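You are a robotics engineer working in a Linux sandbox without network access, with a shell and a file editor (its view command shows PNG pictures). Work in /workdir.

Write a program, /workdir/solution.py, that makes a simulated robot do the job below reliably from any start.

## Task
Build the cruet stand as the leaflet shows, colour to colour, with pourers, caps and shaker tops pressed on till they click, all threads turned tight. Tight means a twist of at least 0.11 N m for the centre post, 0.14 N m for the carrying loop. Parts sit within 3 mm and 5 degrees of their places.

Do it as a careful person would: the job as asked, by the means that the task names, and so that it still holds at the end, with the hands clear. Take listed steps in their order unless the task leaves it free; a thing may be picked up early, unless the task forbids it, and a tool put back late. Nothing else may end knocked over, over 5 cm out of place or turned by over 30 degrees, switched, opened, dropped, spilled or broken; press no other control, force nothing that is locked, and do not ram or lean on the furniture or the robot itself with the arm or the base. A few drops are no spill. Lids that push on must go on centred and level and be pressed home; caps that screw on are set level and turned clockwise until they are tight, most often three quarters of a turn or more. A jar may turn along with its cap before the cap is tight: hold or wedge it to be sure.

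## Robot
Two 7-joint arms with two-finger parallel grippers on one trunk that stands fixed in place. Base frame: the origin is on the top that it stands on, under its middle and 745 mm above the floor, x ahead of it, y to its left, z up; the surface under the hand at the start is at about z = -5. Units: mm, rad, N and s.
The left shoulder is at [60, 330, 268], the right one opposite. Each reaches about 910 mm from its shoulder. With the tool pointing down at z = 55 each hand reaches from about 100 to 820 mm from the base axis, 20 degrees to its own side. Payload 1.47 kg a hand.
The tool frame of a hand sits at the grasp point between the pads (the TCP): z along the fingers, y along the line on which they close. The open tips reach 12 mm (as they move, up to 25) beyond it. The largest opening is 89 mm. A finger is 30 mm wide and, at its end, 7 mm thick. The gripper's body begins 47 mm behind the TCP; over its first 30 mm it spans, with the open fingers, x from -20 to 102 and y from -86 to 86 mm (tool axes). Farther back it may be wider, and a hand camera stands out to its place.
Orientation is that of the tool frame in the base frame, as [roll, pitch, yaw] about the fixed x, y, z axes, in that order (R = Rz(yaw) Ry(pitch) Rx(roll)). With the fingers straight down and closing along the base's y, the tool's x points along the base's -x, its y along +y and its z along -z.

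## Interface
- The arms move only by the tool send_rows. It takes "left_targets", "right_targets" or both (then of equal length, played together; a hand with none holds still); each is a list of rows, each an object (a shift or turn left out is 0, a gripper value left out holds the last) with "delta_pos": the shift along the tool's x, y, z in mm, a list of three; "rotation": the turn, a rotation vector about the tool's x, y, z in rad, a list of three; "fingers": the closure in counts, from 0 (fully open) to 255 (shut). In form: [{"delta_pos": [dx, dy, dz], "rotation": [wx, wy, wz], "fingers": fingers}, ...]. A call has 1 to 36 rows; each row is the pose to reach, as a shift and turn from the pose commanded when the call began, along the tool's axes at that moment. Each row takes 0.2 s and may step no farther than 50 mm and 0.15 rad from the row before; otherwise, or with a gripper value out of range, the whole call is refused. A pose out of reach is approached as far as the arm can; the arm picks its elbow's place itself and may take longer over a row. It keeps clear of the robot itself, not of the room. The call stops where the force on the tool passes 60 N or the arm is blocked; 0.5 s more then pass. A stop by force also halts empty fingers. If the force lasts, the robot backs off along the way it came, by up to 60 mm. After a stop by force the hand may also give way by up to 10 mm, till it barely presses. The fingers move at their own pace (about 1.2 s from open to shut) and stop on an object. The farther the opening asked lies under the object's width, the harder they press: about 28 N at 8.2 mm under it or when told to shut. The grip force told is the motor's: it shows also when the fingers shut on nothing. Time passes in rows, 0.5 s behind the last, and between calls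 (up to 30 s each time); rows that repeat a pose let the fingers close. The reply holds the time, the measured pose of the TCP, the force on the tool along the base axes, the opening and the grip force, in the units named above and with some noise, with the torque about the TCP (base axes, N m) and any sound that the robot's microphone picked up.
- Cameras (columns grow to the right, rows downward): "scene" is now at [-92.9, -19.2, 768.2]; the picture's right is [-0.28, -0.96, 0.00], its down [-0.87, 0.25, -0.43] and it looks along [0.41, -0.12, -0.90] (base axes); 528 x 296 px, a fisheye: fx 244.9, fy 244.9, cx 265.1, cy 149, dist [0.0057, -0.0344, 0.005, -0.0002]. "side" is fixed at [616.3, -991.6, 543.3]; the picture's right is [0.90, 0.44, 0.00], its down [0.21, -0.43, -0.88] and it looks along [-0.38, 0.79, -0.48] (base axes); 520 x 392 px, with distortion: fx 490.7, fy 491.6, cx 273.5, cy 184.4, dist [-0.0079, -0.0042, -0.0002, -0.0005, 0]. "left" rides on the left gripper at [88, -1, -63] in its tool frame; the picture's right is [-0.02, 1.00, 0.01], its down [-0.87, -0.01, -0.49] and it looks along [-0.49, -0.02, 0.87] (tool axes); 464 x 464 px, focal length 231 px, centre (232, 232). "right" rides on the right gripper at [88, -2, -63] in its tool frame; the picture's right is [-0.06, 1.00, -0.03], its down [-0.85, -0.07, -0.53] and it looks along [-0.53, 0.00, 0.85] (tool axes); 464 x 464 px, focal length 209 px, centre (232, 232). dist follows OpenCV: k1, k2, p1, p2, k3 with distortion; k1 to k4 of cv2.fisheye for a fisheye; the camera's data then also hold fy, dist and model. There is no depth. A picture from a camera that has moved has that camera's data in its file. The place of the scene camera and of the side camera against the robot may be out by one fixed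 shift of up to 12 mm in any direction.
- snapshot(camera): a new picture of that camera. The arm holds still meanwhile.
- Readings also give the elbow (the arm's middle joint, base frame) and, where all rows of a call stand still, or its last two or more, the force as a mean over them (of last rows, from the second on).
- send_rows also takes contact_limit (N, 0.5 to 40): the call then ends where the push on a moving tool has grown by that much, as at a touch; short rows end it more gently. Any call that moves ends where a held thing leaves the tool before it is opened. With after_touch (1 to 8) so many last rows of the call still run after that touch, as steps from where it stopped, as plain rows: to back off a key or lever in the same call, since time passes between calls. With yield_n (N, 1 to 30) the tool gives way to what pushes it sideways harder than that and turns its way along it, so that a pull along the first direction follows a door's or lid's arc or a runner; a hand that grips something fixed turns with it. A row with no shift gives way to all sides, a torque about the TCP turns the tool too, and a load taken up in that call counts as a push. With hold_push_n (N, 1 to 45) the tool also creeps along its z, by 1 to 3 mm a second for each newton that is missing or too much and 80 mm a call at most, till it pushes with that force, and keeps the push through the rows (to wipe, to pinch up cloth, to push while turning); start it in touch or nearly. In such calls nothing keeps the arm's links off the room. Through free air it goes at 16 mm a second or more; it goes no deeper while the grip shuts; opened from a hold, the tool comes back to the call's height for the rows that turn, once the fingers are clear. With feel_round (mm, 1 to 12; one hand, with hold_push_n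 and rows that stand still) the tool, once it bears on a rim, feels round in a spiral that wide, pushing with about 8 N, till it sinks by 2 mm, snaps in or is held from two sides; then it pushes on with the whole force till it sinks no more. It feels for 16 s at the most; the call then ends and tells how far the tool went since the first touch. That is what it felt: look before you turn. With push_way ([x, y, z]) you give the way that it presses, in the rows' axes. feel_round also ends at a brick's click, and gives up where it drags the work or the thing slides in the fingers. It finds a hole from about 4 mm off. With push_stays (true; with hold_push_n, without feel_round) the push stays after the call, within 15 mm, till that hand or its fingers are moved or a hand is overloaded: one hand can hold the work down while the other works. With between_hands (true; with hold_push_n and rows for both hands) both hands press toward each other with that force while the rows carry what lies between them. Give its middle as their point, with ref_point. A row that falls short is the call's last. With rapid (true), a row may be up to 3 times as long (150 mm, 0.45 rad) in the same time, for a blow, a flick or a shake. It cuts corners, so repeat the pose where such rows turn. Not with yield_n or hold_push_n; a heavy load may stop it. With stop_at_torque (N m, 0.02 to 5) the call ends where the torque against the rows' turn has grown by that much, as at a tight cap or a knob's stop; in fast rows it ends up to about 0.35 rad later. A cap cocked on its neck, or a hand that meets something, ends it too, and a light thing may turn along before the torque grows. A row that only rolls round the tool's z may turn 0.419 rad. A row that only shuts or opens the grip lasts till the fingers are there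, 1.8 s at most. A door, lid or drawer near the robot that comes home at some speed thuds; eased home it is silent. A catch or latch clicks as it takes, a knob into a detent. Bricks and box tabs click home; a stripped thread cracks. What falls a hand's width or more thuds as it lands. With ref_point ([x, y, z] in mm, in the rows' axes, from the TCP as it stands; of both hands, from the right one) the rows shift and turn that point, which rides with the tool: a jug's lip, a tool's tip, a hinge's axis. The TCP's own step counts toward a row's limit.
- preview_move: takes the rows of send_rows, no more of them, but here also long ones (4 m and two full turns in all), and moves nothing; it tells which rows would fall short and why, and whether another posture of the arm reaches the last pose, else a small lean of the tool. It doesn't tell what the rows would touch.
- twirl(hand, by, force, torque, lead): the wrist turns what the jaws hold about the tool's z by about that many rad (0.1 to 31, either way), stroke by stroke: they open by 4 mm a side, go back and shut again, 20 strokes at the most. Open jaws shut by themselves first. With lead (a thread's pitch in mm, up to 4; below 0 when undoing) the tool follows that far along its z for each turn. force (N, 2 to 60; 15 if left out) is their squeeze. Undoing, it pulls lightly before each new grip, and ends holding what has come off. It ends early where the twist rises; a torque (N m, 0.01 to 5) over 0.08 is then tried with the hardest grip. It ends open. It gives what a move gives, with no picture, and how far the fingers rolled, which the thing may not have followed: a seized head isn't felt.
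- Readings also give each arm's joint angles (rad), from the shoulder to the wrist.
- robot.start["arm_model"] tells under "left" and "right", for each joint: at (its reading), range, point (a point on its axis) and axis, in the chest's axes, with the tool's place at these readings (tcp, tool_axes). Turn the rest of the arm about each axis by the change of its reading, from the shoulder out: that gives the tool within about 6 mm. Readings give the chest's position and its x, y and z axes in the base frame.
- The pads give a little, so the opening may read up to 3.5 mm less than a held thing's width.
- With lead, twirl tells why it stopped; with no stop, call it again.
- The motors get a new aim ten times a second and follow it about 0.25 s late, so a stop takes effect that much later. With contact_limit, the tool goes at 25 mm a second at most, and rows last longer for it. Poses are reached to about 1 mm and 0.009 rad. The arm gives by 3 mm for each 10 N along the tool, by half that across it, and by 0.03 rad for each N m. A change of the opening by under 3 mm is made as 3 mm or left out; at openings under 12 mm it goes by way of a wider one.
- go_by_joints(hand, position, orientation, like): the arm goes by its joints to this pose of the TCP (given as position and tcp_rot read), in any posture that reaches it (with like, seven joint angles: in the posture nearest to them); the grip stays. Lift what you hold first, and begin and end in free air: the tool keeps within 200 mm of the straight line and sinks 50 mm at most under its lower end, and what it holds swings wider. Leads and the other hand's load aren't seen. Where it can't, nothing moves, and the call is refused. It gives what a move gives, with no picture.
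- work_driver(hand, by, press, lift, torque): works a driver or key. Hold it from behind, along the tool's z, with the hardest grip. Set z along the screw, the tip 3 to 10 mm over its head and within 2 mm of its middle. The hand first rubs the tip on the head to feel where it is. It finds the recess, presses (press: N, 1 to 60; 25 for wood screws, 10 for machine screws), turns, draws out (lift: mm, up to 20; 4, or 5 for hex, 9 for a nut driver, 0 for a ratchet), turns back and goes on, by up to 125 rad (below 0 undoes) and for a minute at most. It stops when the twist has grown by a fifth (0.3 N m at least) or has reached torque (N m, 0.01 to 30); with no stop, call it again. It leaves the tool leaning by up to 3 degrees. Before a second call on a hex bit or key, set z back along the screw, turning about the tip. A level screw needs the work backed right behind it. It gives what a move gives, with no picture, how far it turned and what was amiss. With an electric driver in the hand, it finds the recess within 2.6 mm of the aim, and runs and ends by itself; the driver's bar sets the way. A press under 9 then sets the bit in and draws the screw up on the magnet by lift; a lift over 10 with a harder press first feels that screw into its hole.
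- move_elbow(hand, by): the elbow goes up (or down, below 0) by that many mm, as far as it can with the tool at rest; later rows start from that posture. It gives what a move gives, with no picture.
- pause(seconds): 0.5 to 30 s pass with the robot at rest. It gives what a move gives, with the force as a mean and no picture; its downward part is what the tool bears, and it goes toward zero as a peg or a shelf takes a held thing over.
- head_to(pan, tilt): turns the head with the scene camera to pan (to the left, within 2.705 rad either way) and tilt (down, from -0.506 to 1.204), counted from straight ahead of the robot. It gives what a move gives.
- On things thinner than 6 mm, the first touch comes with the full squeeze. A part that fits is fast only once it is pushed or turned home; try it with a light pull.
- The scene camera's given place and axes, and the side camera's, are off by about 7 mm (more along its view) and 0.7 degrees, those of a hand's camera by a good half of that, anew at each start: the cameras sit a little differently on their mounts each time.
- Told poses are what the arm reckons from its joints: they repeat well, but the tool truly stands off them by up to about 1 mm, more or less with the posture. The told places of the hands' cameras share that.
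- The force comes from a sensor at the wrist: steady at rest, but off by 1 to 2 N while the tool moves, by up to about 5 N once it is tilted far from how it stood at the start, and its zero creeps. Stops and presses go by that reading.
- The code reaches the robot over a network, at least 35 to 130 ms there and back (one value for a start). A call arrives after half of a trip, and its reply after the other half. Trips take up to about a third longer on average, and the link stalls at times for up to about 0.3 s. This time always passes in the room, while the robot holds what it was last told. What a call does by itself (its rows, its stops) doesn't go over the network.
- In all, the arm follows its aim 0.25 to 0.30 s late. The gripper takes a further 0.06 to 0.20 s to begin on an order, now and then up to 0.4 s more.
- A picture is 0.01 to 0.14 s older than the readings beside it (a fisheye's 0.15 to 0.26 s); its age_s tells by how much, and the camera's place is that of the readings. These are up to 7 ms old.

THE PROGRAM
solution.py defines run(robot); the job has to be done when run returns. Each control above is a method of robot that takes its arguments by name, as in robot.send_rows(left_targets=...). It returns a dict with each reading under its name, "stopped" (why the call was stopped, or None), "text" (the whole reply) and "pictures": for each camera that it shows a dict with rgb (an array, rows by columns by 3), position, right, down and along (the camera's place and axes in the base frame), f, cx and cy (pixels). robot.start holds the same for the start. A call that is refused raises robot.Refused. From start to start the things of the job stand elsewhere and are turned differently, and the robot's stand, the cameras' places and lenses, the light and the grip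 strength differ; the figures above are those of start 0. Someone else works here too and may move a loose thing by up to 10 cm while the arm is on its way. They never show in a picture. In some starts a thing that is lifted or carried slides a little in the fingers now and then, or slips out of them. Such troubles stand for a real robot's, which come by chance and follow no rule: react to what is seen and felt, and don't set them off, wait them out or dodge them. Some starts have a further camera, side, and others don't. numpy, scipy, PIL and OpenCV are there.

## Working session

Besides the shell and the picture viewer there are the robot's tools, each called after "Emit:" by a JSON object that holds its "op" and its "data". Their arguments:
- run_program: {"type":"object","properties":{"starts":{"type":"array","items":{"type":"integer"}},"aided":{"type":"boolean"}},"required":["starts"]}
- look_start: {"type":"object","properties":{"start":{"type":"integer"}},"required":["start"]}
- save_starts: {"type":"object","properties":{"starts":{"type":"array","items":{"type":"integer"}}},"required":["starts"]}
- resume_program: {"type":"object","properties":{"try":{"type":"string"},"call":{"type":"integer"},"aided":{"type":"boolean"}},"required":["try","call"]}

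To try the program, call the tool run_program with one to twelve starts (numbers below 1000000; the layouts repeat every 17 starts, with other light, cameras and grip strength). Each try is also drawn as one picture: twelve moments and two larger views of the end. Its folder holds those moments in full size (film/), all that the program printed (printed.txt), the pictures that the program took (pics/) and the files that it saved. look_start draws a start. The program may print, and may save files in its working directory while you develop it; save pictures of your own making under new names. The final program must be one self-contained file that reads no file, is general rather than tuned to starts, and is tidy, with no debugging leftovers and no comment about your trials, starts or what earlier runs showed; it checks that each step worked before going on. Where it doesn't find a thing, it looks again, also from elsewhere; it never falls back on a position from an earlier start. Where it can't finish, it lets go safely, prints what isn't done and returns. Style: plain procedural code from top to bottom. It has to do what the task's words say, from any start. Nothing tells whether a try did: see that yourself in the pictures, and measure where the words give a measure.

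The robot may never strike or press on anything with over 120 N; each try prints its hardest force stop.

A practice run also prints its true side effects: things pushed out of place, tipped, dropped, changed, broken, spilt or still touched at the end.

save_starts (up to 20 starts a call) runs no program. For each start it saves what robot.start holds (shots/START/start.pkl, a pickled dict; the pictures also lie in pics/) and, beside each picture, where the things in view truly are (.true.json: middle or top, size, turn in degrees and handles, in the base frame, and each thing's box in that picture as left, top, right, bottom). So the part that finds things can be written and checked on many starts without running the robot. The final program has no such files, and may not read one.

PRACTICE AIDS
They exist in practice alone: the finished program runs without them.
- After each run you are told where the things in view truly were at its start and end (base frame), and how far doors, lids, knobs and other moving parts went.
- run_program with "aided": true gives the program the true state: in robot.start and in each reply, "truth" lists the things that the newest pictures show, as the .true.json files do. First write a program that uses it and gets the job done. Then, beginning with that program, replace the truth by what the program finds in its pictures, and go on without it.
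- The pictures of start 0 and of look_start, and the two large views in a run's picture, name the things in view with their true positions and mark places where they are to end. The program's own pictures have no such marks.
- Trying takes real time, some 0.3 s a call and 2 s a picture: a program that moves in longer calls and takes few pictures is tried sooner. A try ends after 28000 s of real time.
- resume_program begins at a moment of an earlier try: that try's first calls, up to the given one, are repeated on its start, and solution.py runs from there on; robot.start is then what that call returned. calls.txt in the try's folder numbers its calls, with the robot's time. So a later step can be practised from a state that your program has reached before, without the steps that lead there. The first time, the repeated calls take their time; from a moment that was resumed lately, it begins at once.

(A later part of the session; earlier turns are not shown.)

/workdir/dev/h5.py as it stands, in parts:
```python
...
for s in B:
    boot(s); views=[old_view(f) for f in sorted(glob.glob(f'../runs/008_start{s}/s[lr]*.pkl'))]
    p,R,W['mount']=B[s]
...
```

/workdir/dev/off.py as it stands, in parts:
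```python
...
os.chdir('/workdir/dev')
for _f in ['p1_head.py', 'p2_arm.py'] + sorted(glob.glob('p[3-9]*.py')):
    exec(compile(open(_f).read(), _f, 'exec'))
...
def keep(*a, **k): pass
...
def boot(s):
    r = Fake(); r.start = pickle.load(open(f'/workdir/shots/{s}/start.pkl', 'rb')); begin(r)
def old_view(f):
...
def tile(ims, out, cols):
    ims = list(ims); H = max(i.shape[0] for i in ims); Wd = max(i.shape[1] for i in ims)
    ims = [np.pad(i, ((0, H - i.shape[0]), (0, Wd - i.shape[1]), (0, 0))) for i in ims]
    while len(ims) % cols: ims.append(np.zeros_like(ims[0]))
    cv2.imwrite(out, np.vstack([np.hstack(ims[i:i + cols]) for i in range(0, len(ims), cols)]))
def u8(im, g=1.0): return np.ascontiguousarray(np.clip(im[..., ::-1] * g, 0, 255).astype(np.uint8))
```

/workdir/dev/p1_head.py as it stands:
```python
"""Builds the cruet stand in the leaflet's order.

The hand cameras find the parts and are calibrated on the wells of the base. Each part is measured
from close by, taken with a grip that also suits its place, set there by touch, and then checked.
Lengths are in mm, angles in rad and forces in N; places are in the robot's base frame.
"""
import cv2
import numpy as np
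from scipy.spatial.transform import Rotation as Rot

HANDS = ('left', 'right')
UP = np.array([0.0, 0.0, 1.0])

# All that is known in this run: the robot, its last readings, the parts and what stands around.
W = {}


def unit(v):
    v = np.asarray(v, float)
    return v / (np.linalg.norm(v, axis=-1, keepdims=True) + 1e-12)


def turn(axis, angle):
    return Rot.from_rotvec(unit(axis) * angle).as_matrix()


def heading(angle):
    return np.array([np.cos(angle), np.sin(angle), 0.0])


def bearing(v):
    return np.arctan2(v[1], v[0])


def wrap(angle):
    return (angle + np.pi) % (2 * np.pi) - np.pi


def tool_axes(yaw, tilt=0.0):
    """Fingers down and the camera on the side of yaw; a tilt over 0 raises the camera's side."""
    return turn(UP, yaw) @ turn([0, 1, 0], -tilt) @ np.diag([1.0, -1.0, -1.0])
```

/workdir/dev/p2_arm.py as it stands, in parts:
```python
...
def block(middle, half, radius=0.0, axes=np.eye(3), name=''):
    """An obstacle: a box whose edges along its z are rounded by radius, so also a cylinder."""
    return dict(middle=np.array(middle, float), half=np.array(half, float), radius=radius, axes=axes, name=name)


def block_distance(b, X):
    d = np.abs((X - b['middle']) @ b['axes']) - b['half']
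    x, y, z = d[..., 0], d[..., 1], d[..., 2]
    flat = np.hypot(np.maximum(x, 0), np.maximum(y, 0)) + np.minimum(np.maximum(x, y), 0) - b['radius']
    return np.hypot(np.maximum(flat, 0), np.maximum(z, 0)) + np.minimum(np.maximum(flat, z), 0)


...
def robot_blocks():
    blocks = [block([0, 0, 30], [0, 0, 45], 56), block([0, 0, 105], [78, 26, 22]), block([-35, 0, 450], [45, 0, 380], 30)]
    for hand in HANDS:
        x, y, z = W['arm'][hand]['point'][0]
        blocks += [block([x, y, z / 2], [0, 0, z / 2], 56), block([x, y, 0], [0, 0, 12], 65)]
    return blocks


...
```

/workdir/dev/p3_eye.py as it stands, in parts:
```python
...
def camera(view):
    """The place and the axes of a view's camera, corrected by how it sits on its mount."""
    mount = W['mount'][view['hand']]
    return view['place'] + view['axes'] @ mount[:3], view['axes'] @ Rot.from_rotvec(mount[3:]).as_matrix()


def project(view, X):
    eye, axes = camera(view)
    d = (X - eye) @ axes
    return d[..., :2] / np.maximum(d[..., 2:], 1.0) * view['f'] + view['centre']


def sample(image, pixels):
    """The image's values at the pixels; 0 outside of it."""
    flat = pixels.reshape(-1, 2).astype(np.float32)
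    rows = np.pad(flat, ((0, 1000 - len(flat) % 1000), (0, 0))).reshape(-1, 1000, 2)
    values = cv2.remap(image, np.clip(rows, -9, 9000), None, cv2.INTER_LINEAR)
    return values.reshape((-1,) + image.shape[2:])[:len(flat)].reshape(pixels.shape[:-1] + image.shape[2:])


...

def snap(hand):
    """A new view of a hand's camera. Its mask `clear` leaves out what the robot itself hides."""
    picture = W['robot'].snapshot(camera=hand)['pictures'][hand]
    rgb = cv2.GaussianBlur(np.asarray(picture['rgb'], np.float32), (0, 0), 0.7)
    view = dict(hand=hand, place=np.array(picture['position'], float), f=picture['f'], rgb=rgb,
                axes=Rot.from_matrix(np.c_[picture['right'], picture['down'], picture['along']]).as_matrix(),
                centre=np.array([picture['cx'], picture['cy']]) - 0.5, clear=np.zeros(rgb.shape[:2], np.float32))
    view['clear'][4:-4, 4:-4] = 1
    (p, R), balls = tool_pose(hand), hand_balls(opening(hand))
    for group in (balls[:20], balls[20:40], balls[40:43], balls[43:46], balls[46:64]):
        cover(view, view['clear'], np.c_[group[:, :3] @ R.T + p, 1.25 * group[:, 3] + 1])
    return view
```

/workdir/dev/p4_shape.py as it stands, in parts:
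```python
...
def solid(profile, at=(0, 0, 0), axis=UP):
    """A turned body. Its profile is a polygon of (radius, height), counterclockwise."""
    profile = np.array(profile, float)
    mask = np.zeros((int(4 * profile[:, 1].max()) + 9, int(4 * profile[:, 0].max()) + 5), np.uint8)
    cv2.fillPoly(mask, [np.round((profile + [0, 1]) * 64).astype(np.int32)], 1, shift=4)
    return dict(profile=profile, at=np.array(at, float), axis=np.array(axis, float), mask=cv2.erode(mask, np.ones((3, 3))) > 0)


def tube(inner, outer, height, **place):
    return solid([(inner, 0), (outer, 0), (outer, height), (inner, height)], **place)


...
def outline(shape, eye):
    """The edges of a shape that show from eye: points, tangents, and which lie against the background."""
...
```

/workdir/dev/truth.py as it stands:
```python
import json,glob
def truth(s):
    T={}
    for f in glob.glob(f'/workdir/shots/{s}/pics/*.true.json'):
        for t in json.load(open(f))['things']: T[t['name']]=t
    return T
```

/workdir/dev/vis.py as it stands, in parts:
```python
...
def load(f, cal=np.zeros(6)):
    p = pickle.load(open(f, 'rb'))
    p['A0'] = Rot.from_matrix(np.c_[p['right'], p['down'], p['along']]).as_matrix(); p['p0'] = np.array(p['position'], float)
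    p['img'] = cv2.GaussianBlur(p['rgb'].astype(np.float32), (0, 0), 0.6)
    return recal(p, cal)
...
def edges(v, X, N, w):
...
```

View /tmp/m.png

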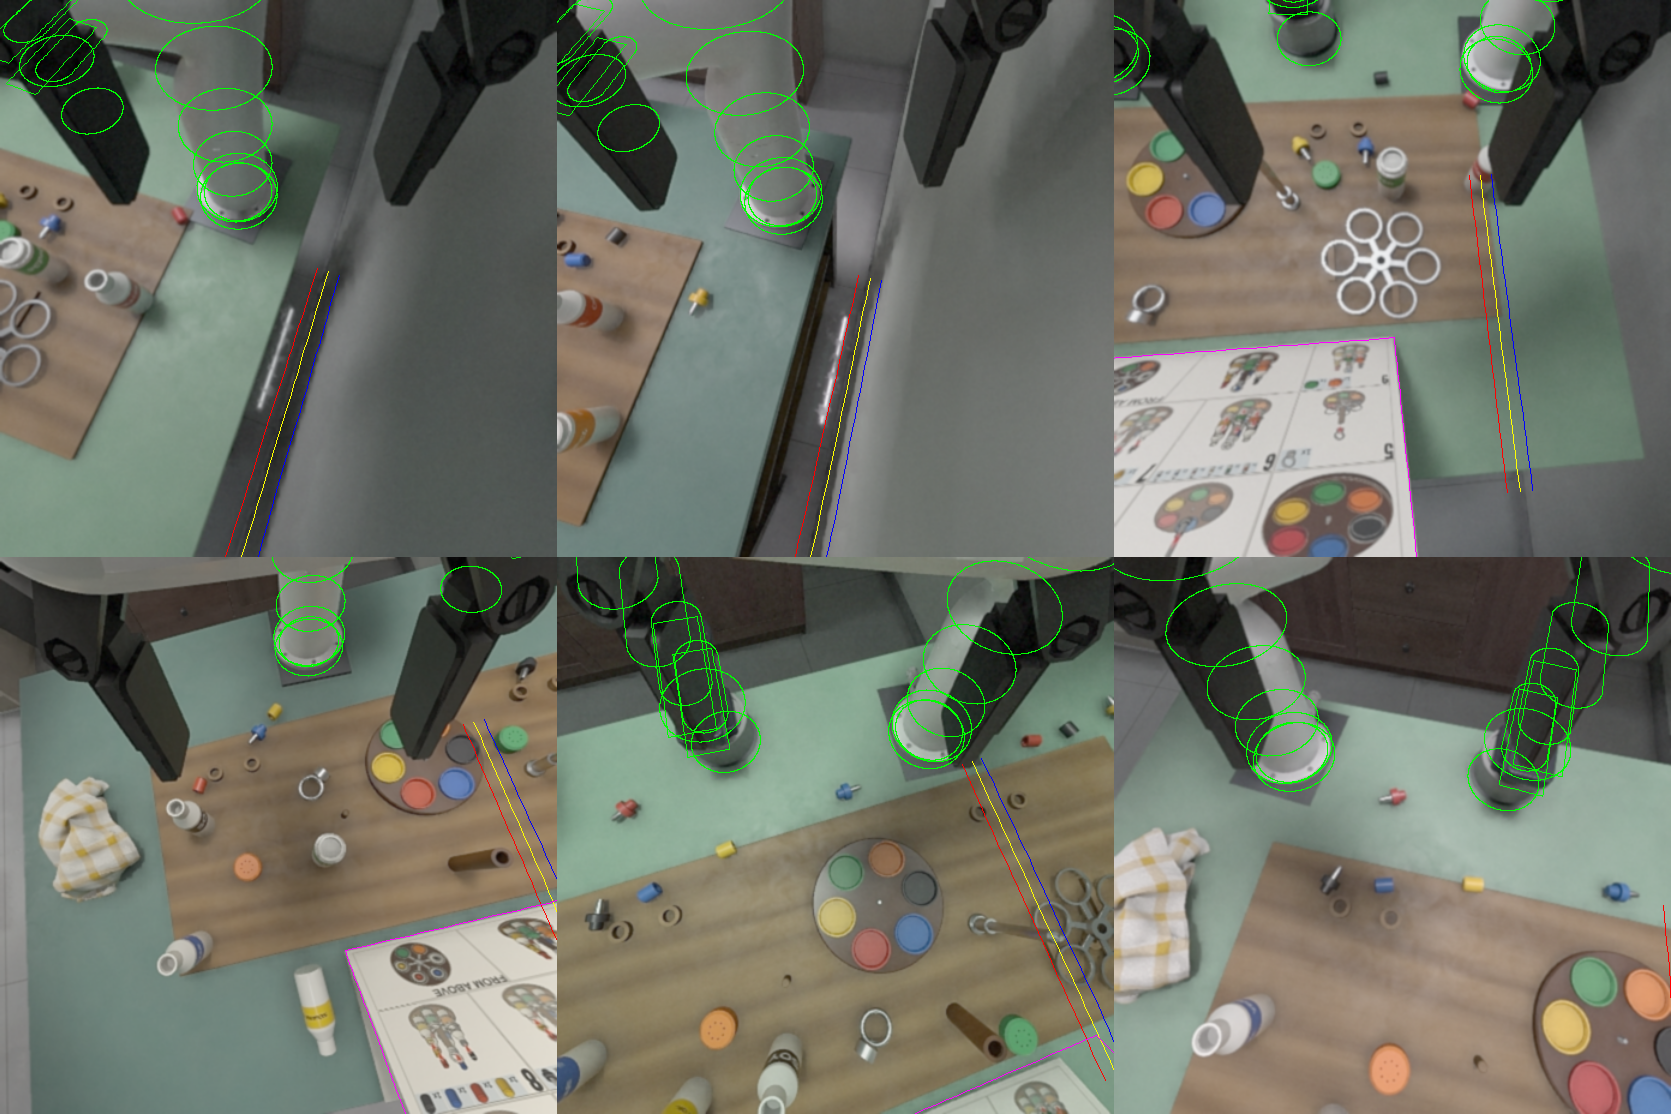

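```bash
cd /workdir
ls runs/005_start0/*.pkl | xargs -n1 basename | tr '\n' ' '; cd dev; python - <<'EOF'
from truth import *
import collections
d=collections.defaultdict(list)
for s in list(range(0,3))+list(range(4,35)):
    for n,t in truth(s).items():
        k=n.split()[-1]; d[k].append(t['tilt'])
for k in d: print(k,sorted(collections.Counter(d[k]).items()))
EOF
cat > h7.py <<'EOF'
from off import *
boot(0); W['mount']['right']=np.array([-0.84,2.08,1.18,.9,.16,.23])/[1,1,1,200,200,200];W['mount']['left']=np.array([-2.38,2.57,2.52,2.05,-1.01,-1.03])/[1,1,1,200,200,200]
T=truth(0); ims=[]
views=[old_view(f) for f in sorted(glob.glob('../runs/005_start0/*.pkl')) if 'tcp' in pickle.load(open(f,'rb'))]
for n in T:
    if 'cap' in n or 'pourer' in n:
        X=np.array(T[n]['centre'])[None]
        for v in views:
            d=np.linalg.norm(camera(v)[0]-X)
            if d<215 and sample(v['clear'],project(v,X))[0]>0.99:
                r=int(11000/d); ims.append(cv2.resize(u8(cv2.getRectSubPix(v['rgb'],(r,r),tuple(project(v,X)[0])),1.5),(240,240),interpolation=cv2.INTER_CUBIC)[::-1,::-1])
print(len(ims)); tile(ims[:21],'/tmp/m.png',7)
EOF
python h7.py
```

```text
b0.pkl b1.pkl b2.pkl b3.pkl b4.pkl b5.pkl b6.pkl b7.pkl b8.pkl cap0.pkl cap1.pkl cap2.pkl cruet0.pkl cruet1.pkl loop0.pkl loop1.pkl loop2.pkl plate0.pkl plate1.pkl plate2.pkl post0.pkl post1.pkl pourer0.pkl pourer1.pkl pourer2.pkl shaker0.pkl shaker1.pkl sleeve0.pkl sleeve1.pkl top0.pkl top1.pkl plate [(0, 23), (3, 4), (4, 4), (5, 3)]
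sleeve [(0, 34)]
cruet [(0, 130), (90, 6)]
shaker [(0, 68)]
post [(0, 34)]
loop [(104, 34)]
pourer [(86, 2), (87, 2), (90, 99), (101, 1), (116, 1)]
cap [(88, 8), (90, 89), (180, 2)]
6
```

```bash
cd /workdir/dev; cat > h7.py <<'EOF'
from off import *
boot(0); W['mount']['right']=np.array([-0.84,2.08,1.18,.9,.16,.23])/[1,1,1,200,200,200];W['mount']['left']=np.array([-2.38,2.57,2.52,2.05,-1.01,-1.03])/[1,1,1,200,200,200]
T=truth(0); ims=[]
T['top']=dict(centre=[335,-410,10]); T['stud']=dict(centre=[285.7,-157.2,22]); T['posttop']=dict(centre=[318,-8,135]); T['postfoot']=dict(centre=[318,-8,15])
views=[old_view(f) for f in sorted(glob.glob('../runs/005_start0/*.pkl')) if 'tcp' in pickle.load(open(f,'rb'))]
for n in T:
    if any(k in n for k in ('cap','pourer','loop','top','stud','foot')):
        X=np.array(T[n]['centre'])[None]; k=0
        for v in sorted(views,key=lambda v:np.linalg.norm(camera(v)[0]-X)):
            d=np.linalg.norm(camera(v)[0]-X)
            if d<230 and k<3 and sample(v['clear'],project(v,X))[0]>0.99:
                k+=1; r=int((16000 if 'loop' in n or n=='top' else 11000)/d); ims.append(cv2.resize(u8(cv2.getRectSubPix(v['rgb'],(r,r),tuple(project(v,X)[0])),1.5),(240,240),interpolation=cv2.INTER_CUBIC)[::-1,::-1])
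print(len(ims)); tile(ims[:21],'/tmp/m.png',7)
EOF
python h7.py
```

```text
17
```

View /tmp/m.png

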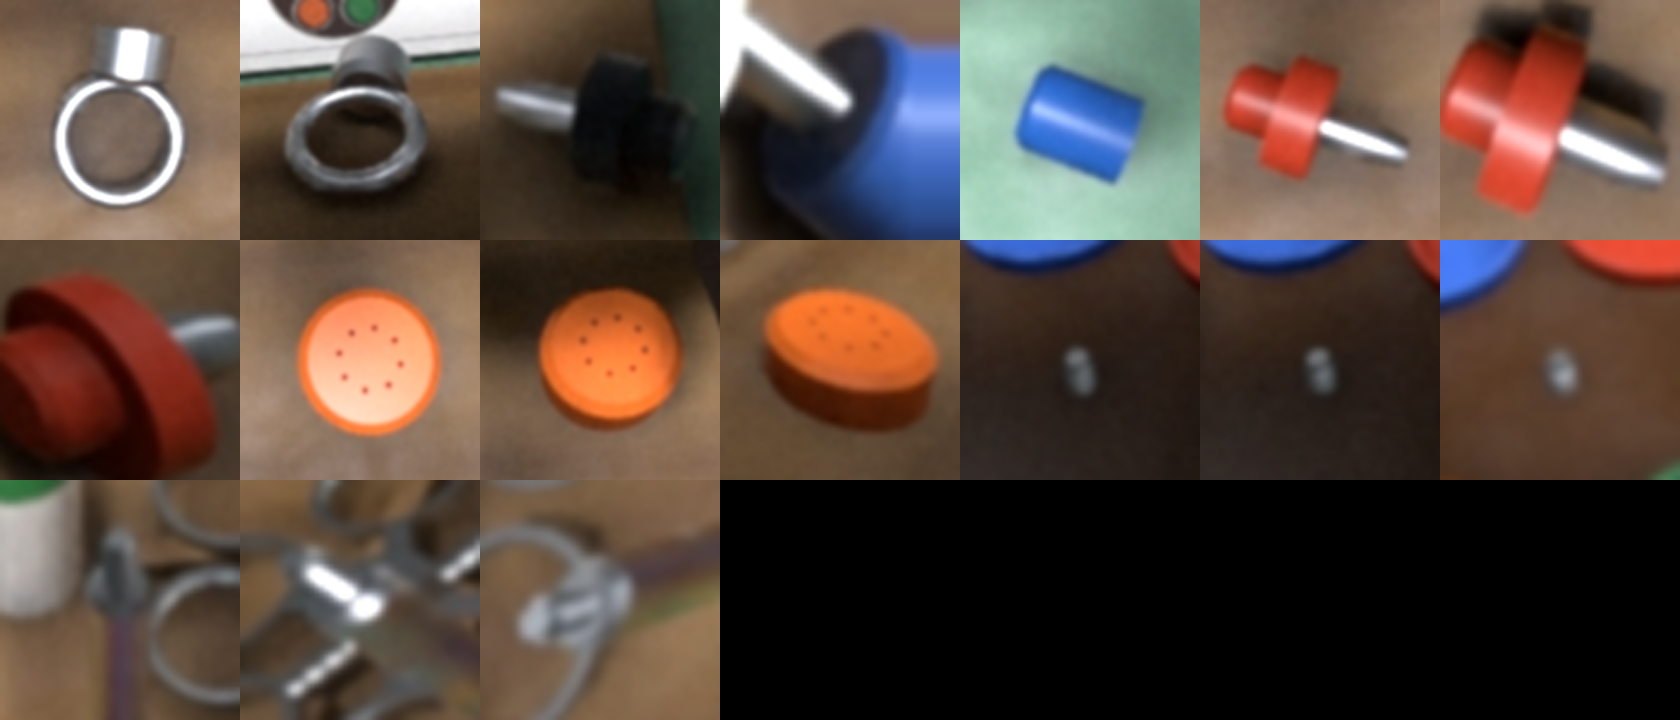

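```bash
cd /workdir/dev; python - <<'EOF'
s=open('p1_head.py').read()
s=s.replace("import cv2\n","from functools import lru_cache\n\nimport cv2\n")
open('p1_head.py','w').write(s)
s=open('p3_eye.py').read()
s=s.replace("""    return view
""","""    view['edges'] = np.dstack([edge_field(rgb) * view['clear'][..., None], view['clear']])
    view['busy'] = cv2.GaussianBlur(np.linalg.norm(view['edges'][..., :2], axis=2), (0, 0), 5)
    keep(view, picture)  # DEV
    return view
""")
s=s.replace("def snap(hand):",'''def edge_field(rgb):
    """The edges of a picture as vectors of twice their normal's angle, 1 long where an edge is plain."""
    level = 8 * (cv2.GaussianBlur(rgb.mean(2), (0, 0), 2)[..., None] + 20)
    gx, gy = cv2.Sobel(rgb, -1, 1, 0) / level, cv2.Sobel(rgb, -1, 0, 1) / level
    field = np.dstack([(gx * gx - gy * gy).mean(2), (2 * gx * gy).mean(2)])
    power = (gx * gx + gy * gy).mean(2)
    return cv2.GaussianBlur(field / (cv2.dilate(power, np.ones((3, 3)))[..., None] + 0.025 ** 2), (0, 0), 0.6)


def snap(hand):''')
s+='''

# For each colour: its hue and how far that may stray (degrees), and the saturation at which it begins.
HUES = dict(blue=(220, 25, 0.3), orange=(22, 11, 0.4), green=(132, 25, 0.25), yellow=(46, 11, 0.4), red=(1, 12, 0.4))


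def likeness(rgb, colour):
    """How well pixels (1 is white) match a colour, from 0 to 1."""
    hue, saturation, value = cv2.cvtColor(np.float32(rgb).reshape(1, -1, 3), cv2.COLOR_RGB2HSV)[0].T
    if colour == 'black':
        match = np.clip((0.5 - value) / 0.2, 0, 1) * np.clip((0.6 - saturation) / 0.25, 0, 1)
    else:
        middle, stray, least = HUES[colour]
        match = np.exp(-0.5 * (((hue - middle + 180) % 360 - 180) / stray) ** 2) * np.clip((saturation - least) / 0.2, 0, 1)
    return match.reshape(np.shape(rgb)[:-1])
'''
open('p3_eye.py','w').write(s)
EOF
cat > p5_parts.py <<'EOF'


# ---------------------------------------------------------------- the parts

# The wells, counterclockwise round the base. The first lies 30 degrees left of the board's x.
COLOURS = ('blue', 'black', 'orange', 'green', 'yellow', 'red')
CRUETS, SHAKERS = ('black', 'blue', 'red', 'yellow'), ('green', 'orange')
WELLS = {colour: 60 * heading(np.radians(30 + 60 * k)) for k, colour in enumerate(COLOURS)}
LYING, OVER = np.pi / 2, np.pi

# Each kind stands on z = 0 of its own frame. middle: the height of the point that it is sought by;
# rests: its tilt, and that point's height over the ground, in the ways that it can rest;
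# paint: the radius and the heights at which it shows its colour; period: the turn after which it looks the same.
KINDS = dict(
    plate=dict(shape=[tube(6.5, 14, 12)] + [tube(21.5, 25.5, 3.5, at=at) for at in WELLS.values()],
               radius=85.5, height=12, middle=6, rests=[(0, 14), (0, 7)], period=np.pi / 3),
    cruet=dict(shape=[solid([(0, 0), (19.7, 0), (19.7, 74), (10.5, 88), (10.5, 102), (7.5, 102), (7.5, 88), (0, 88)])],
               radius=20, height=102, middle=70, rests=[(0, 70), (LYING, 20)], paint=(20, 40, 58)),
    shaker=dict(shape=[solid([(0, 0), (20, 0), (20, 67), (17.5, 70), (17.5, 78), (13.5, 78), (13.5, 68), (0, 68)])],
                radius=20, height=78, middle=65, rests=[(0, 65), (LYING, 20)], paint=(20, 38, 57)),
    top=dict(shape=[solid([(0, 9), (18, 9), (18, 0), (21.3, 0), (21.3, 11), (18.5, 13), (0, 13)])],
             radius=21.3, height=13, middle=6.5, rests=[(0, 6.5)], paint=(12, 13, 13)),
    loop=dict(shape=[tube(0, 12.5, 17), solid([(17 + 3 * np.cos(a), 3 + 3 * np.sin(a)) for a in np.arange(8) * np.pi / 4],
                                             at=(-3, 0, 36.5), axis=(1, 0, 0))],
              radius=20, height=57, middle=17, rests=[(1.815, 12), (0, 17)], period=np.pi),
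    post=dict(shape=[solid([(0, 0), (13.5, 0), (13.5, 4), (9, 4), (9, 33), (6, 33), (6, 133), (3, 133), (3, 143), (0, 143)])],
              radius=13.5, height=143, middle=30, rests=[(0, 30), (1.63, 11.7)]),
    sleeve=dict(shape=[tube(6.7, 11.5, 89)], radius=11.5, height=89, middle=80, rests=[(0, 80), (LYING, 11.5)]),
    pourer=dict(shape=[solid([(0, 0), (6, 0), (7, 2), (7, 10), (12.3, 10), (12.3, 20), (3.7, 20), (3.7, 31), (2.3, 39), (0, 39)])],
                radius=12.3, height=39, middle=15, rests=[(LYING, 12.3), (0, 15)], paint=(10, 14, 16)),
    cap=dict(shape=[solid([(0, 19), (4.5, 19), (4.5, 0), (9.5, 0), (9.5, 21), (7.5, 23), (0, 23)])],
             radius=9.5, height=23, middle=11.5, rests=[(LYING, 9.5), (0, 11.5), (OVER, 11.5)], paint=(8, 8, 15)))

PARTS = ['post', 'plate', 'sleeve', 'loop'] + [f'{colour} {kind}' for kind, colours in (
    ('cruet', CRUETS), ('shaker', SHAKERS), ('pourer', CRUETS), ('cap', CRUETS), ('top', SHAKERS)) for colour in colours]


def kind_of(name):
    return name.split()[-1]


def colour_of(name):
    return name.split()[0]


def middle_of(name):
    part = W['parts'][name]
    return part['p'] + KINDS[kind_of(name)]['middle'] * part['R'][:, 2]


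def part_block(name):
    part, kind = W['parts'][name], KINDS[kind_of(name)]
    return block(part['p'] + kind['height'] / 2 * part['R'][:, 2], [0, 0, kind['height'] / 2], kind['radius'], part['R'], name)


def part_balls(name):
    """Balls round a part, in its own frame."""
    kind = KINDS[kind_of(name)]
    if name == 'plate':
        return np.array([[*(r * heading(a) + 4 * UP), 12] for r in (40, 76) for a in np.arange(0, 6.2, 17 / r)])
    return np.array([[0, 0, z, kind['radius'] + 2] for z in np.linspace(6, kind['height'] - 6, int(kind['height'] / 12))])


# ---------------------------------------------------------------- the board

BOARD_TOP, BOARD_THICKNESS = -16.6, 8.0


def on_board(X):
    """Points given in the board's frame, whose origin is the base's middle at the height of the wells' rims."""
    p, R = W['board']
    return np.asarray(X, float) @ R.T + p


def board_block(low, high, radius=0.0):
    low, high = np.array(low, float), np.array(high, float)
    return block(on_board((low + high) / 2 + BOARD_TOP * UP), (high - low) / 2, radius, W['board'][1])


def ground(X):
    """The points of the board or of the table under X."""
    top = W['board'][0][2] + BOARD_TOP
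    X = X * [1, 1, 0] + top * UP
    return X - BOARD_THICKNESS * UP * (block_distance(board_block([-132, -451, -8], [234, 451, 0]), X) > 0.5)[..., None]


def grid(middle, half_x, half_y, step):
    x, y = (np.arange(-(half // step), half // step + 1) * step for half in (half_x, half_y))
    return np.stack(np.meshgrid(x, y, 0.0, indexing='ij'), -1)[:, :, 0] + middle


# ---------------------------------------------------------------- finding parts in pictures

@lru_cache(maxsize=None)
def sketch(kind, toward):
    """Some points of a kind's outline as seen from a direction, and second ones a little along its edges."""
    X, T, outer = outline(KINDS[kind]['shape'], KINDS[kind]['middle'] * UP + 280 * unit(toward))
    order = np.r_[np.arange(len(X)), np.flatnonzero(outer)]
    pick = order[np.linspace(0, len(order) - 1, 40 if kind in ('cap', 'pourer', 'top') else 70).astype(int)]
    return np.stack([X[pick], X[pick] + 0.3 * T[pick]])


def match(kind, middles, R, views):
    """How well a kind's outline lies on the views' edges, for many places of its middle."""
    total, weight = np.zeros(len(middles)), np.full(len(middles), 0.1)
    for view in views:
        toward = (camera(view)[0] - middles) @ R
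        worth = sample(view['clear'], project(view, middles)) * np.minimum(250 ** 2 / (toward ** 2).sum(1), 2)
        near = worth > 0.25
        if not near.any():
            continue
        toward, spin = unit(toward[near]), 1.0
        if 'period' not in KINDS[kind]:
            spin = np.exp(1j * bearing(toward.T))[:, None, None]
            toward = np.c_[np.hypot(toward[:, 0], toward[:, 1]), 0 * toward[:, 1], toward[:, 2]]
        steps = np.round(toward * (4 if 'period' in KINDS[kind] else 16))
        _, first, which = np.unique(steps @ [1, 40, 1600], return_index=True, return_inverse=True)
        X = np.stack([sketch(kind, tuple(steps[i])) for i in first])[which]
        flat = (X[..., 0] + 1j * X[..., 1]) * spin
        X = np.stack([flat.real, flat.imag, X[..., 2] - KINDS[kind]['middle']], -1)
        pixels = project(view, (X.reshape(-1, 3) @ R.T).reshape(X.shape) + middles[near, None, None])
        dx, dy = np.moveaxis(pixels[:, 1] - pixels[:, 0], -1, 0)
        cosine, sine, clear = np.moveaxis(sample(view['edges'], pixels[:, 0]), -1, 0)
        total[near] -= worth[near] * ((cosine * (dx * dx - dy * dy) + sine * 2 * dx * dy) / (dx * dx + dy * dy + 1e-12)).mean(1)
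        weight[near] += worth[near] * clear.mean(1)
    return total / weight


def busy_share(X, views):
    """The share of the views in which there are edges near each point."""
    busy = sum(sample(view['busy'], project(view, X)) > 0.13 for view in views)
    return busy / (sum(sample(view['clear'], project(view, X)) for view in views) + 0.1)


def candidates(kind, rests, places, views, count):
    """The poses in which a kind matches best, resting over any of the places: (p, R), the best first."""
    info, found = KINDS[kind], []
    for tilt, height in rests:
        middles = ground(places) + height * UP
        middles = middles[busy_share(middles, views) > 0.65]
        lying = np.sin(tilt) > 0.3
        period = 2 * np.pi if lying else info.get('period', 0.01)
        step = 9 / max(info['radius'], info['middle'], info['height'] - info['middle'], 24)
        for yaw in np.linspace(0, period, int(period / step) + 1, endpoint=False) if len(middles) else ():
            R = turn(UP, yaw) @ turn([0, 1, 0], tilt)
            scores = match(kind, middles, R, views)
            found += [(scores[i], middles[i], R) for i in np.argsort(-scores)[:40 * count]]
    best = []
    for score, middle, R in sorted(found, key=lambda f: -f[0])[:150 * count]:
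        if len(best) < count and score > 0.12 and all(np.linalg.norm(middle - m) > 18 or R[:, 2] @ S[:, 2] < 0.3 for m, S in best):
            best.append((middle, R))
    return [(middle - info['middle'] * R[:, 2], R) for middle, R in best]


def tint(kind, p, R, views):
    """The colour of a part in a pose, with 1 for white."""
    radius, low, high = KINDS[kind]['paint']
    total, weight = np.zeros(3), 1e-9
    for view in views:
        toward = camera(view)[0] - p - high * R[:, 2]
        side = unit(toward) - (unit(toward) @ R[:, 2]) * R[:, 2]
        ring = p + radius * np.array([turn(R[:, 2], a) @ unit(side) for a in np.linspace(-0.8, 0.8, 5)])
        pixels = project(view, ring + np.linspace(low, high, 5)[:, None, None] * R[:, 2])
        worth, white = sample(view['clear'], pixels).min() / (toward @ toward), 2 * view['rgb'][::8, ::8].mean()
        if kind in ('cruet', 'shaker'):
            below = project(view, ring + 24 * R[:, 2])
            worth, white = worth * (side @ side) ** 2 * sample(view['clear'], below).min(), sample(view['rgb'], below).mean(0) + 1
        total += 1e5 * worth * np.median(sample(view['rgb'], pixels), (0, 1)) / white
        weight += 1e5 * worth
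    return total / weight
EOF
cat > h8.py <<'EOF'
from off import *
B=pickle.load(open('bases.pkl','rb'))
for s in [int(a) for a in sys.argv[1:]]:
    boot(s); views=[old_view(f) for f in sorted(glob.glob(f'../runs/008_start{s}/s[lr]*.pkl'))]; T=truth(s)
    p,R,W['mount']=B[s]; W['board']=(p,R@turn(UP,-np.radians(30)))
    places=on_board(grid([40,0,0],330,590,3.5)).reshape(-1,3)
    for b in robot_blocks()+[board_block([245,-215,-20],[500,215,300]),board_block([0,0,-20],[0,0,30],92)]:
        places=places[block_distance(b,places)>5]
    for kind in KINDS:
        t=time.time(); n=sum(kind_of(x)==kind for x in PARTS); out=[]
        for p,R in candidates(kind,KINDS[kind]['rests'][:1 if kind in('post','sleeve','shaker','cruet') else 3],places,views,(2 if kind in('cap','pourer') else 1)*n+2):
            m=p+KINDS[kind]['middle']*R[:,2]; sc=match(kind,m[None],R,views)[0]
            near=min(T,key=lambda k:np.linalg.norm((T[k]['centre']-m)[:2])); d=np.linalg.norm((T[near]['centre']-m)[:2])
            col=''
            if 'paint' in KINDS[kind]:
                c=tint(kind,p,R,views); l={k:float(likeness(c,k)) for k in (SHAKERS if kind in('top','shaker') else CRUETS)}; k=max(l,key=l.get); col='%s%.1f'%(k[:3],l[k])
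            out.append('%.2f %s %s'%(sc,col,(near[:4]+near[-4:]).replace(' ','') if d<22 else '-'))
        print(s,kind,'%.1fs'%(time.time()-t),' | '.join(out))
EOF
python h8.py 0 12
```

```text
0 plate 14.1s 0.42  ringlate | 0.17  - | 0.16  -
0 cruet 0.7s 0.42 red0.3 spicaker | 0.38 bla0.0 soyruet | 0.37 yel1.0 sesaruet | 0.33 blu0.3 vineruet | 0.33 red0.6 chilruet | 0.26 bla0.0 -
0 shaker 0.8s 0.43 ora1.0 spicaker | 0.33 gre0.1 peppaker | 0.30 ora0.0 sesaruet | 0.28 gre0.0 -
0 top 0.4s 0.49 gre0.0 - | 0.49 ora0.9 - | 0.48 gre0.0 - | 0.48 gre1.0 -
0 loop 23.6s 0.31  carrloop | 0.25  - | 0.24  spicaker
0 post 0.7s 0.25  centpost | 0.24  - | 0.20  -
0 sleeve 0.6s 0.48  woodeeve | 0.33  spicaker | 0.27  -
0 pourer 6.2s 0.26 blu1.0 bluecap | 0.22 bla1.0 blaccap | 0.22 blu1.0 blueurer | 0.22 red0.2 woodeeve | 0.21 blu0.0 - | 0.20 red0.4 - | 0.20 bla0.8 blacurer | 0.20 bla0.0 centpost | 0.20 yel0.9 - | 0.19 bla0.0 -
0 cap 6.2s 0.42 red0.2 woodeeve | 0.40 bla1.0 blaccap | 0.37 blu1.0 bluecap | 0.36 bla1.0 blaccap | 0.34 blu1.0 bluecap | 0.33 yel0.9 - | 0.32 bla1.0 blaccap | 0.31 red0.2 woodeeve | 0.31 yel0.9 - | 0.30 blu1.0 bluecap
12 plate 10.1s 0.37  ringlate | 0.15  - | 0.14  -
12 cruet 0.5s 0.37 yel0.5 sesaruet | 0.37 bla0.0 spicaker | 0.36 red0.6 chilruet | 0.33 bla0.0 peppaker | 0.27 blu0.0 - | 0.24 bla0.0 -
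12 shaker 0.5s 0.45 gre0.0 spicaker | 0.39 gre0.0 peppaker | 0.27 ora0.1 sesaruet | 0.26 gre0.0 -
12 top 0.3s 0.50 ora1.0 - | 0.48 gre0.9 - | 0.48 gre0.0 - | 0.46 gre0.0 spicaker
12 loop 20.7s 0.29  carrloop | 0.25  - | 0.25  -
12 post 0.5s 0.29  centpost | 0.20  - | 0.18  -
12 sleeve 0.4s 0.31  woodeeve | 0.29  - | 0.29  spicaker
12 pourer 5.5s 0.32 blu1.0 bluecap | 0.26 yel0.7 - | 0.25 bla0.0 centpost | 0.25 bla0.0 - | 0.24 red0.8 redcap | 0.24 bla0.0 - | 0.23 bla0.0 spicaker | 0.22 bla0.3 - | 0.21 bla0.1 - | 0.19 yel0.5 woodeeve
12 cap 5.7s 0.46 red0.8 redcap | 0.42 blu1.0 bluecap | 0.40 blu1.0 bluecap | 0.40 yel0.8 - | 0.37 red0.8 redcap | 0.34 red0.8 redcap | 0.34 blu1.0 bluecap | 0.34 yel0.8 - | 0.33 bla1.0 blaccap | 0.33 bla0.0 -
```

```bash
cd /workdir/dev; cat >> off.py <<'EOF'
def overlay(shape, p, R, views, size=240, gain=1.4, margin=1.25):
    ims = []
    for v in views:
        X, T, outer = outline(shape, (camera(v)[0] - p) @ R); px = project(v, X @ R.T + p); c = (px.max(0) + px.min(0)) / 2
        s = size / max(30, np.ptp(px, axis=0).max() * margin)
        M = np.array([[s, 0, size / 2 - c[0] * s], [0, s, size / 2 - c[1] * s]])
        im = cv2.warpAffine(u8(v['rgb'], gain), M, (size, size), flags=cv2.INTER_CUBIC)
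        for q, ou in zip(px * s + M[:, 2], outer): cv2.circle(im, tuple(np.round(q * 4).astype(int)), 3, (0, 255, 0) if ou else (255, 0, 255), -1, cv2.LINE_AA, 2)
        ims.append(np.ascontiguousarray(im[::-1, ::-1]))
    return ims
def cal0():
    W['mount']['right']=np.array([-0.84,2.08,1.18,.9,.16,.23])/[1,1,1,200,200,200];W['mount']['left']=np.array([-2.38,2.57,2.52,2.05,-1.01,-1.03])/[1,1,1,200,200,200]
    W['board']=(np.array([285.7,-157.2,19.9]),turn(UP,np.radians(3.5)))
EOF
cat > h9.py <<'EOF'
from off import *
boot(0); cal0(); T=truth(0); ims=[]
T['top']=dict(centre=[335,-410,10])
for n,kind,fs in (('red pourer','pourer','pourer'),('carrying loop','loop','loop'),('top','top','top'),('ring plate','plate','plate'),('centre post','post','post'),('wooden sleeve','sleeve','sleeve'),('blue spout cap','cap','cap')):
    views=[old_view(f) for f in sorted(glob.glob(f'../runs/005_start0/{fs}*.pkl'))]
    t=time.time()
    c=candidates(kind,KINDS[kind]['rests'],grid(T[n]['centre'],15,15,2).reshape(-1,3),views,2)
    for i,(p,R) in enumerate(c):
        s0=match(kind,(p+KINDS[kind]['middle']*R[:,2])[None],R,views)
        p,R,sh=fit(KINDS[kind]['shape'],p,R,views,[10,10,3,.3,.3,.3])
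        print(n,p,R[:,2],s0,round(sh,2),match(kind,(p+KINDS[kind]['middle']*R[:,2])[None],R,views),round(time.time()-t,1))
        if i==0: ims+=overlay(KINDS[kind]['shape'],p,R,views)
v=old_view('../runs/008_start0/sright3.pkl'); ims.append(u8(np.dstack([np.linalg.norm(v['edges'][...,:2],axis=2)]*3),255)[:240,200:440]); ims.append(u8(v['rgb'])[:240,200:440])
tile(ims,'/tmp/m.png',7)
EOF
python h9.py
```

```text
red pourer [ 278.02 -360.95   15.15] [-0.39 -0.92 -0.05] [0.26] 0.38 [0.36] 0.2
red pourer [ 265.88 -388.71   13.28] [0.41 0.91 0.01] [0.19] 0.31 [0.21] 0.2
carrying loop [ 496.03 -203.81   20.88] [-0.94  0.24 -0.23] [0.3] 0.35 [0.33] 0.7
carrying loop [ 481.98 -169.51   21.66] [-0.46 -0.82 -0.35] [0.19] 0.22 [0.18] 0.8
top [ 336.61 -412.29    3.54] [0.25 0.15 0.96] [0.13] 0.4 [0.45] 0.0
ring plate [412.95 128.07  12.18] [0.01 0.   1.  ] [0.44] 0.45 [0.46] 2.1
wooden sleeve [ 363.33 -323.94    3.83] [ 0. -0.  1.] [0.4] 0.67 [0.39] 0.3
wooden sleeve [ 427.92 -375.24   18.29] [-0.78  0.62 -0.1 ] [0.22] 0.26 [0.23] 0.4
blue spout cap [ 138.8  -616.14    3.22] [0.42 0.91 0.01] [0.51] 0.49 [0.58] 0.2
blue spout cap [ 148.24 -596.15    2.63] [-0.43 -0.9   0.06] [0.35] 0.46 [0.56] 0.2
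```

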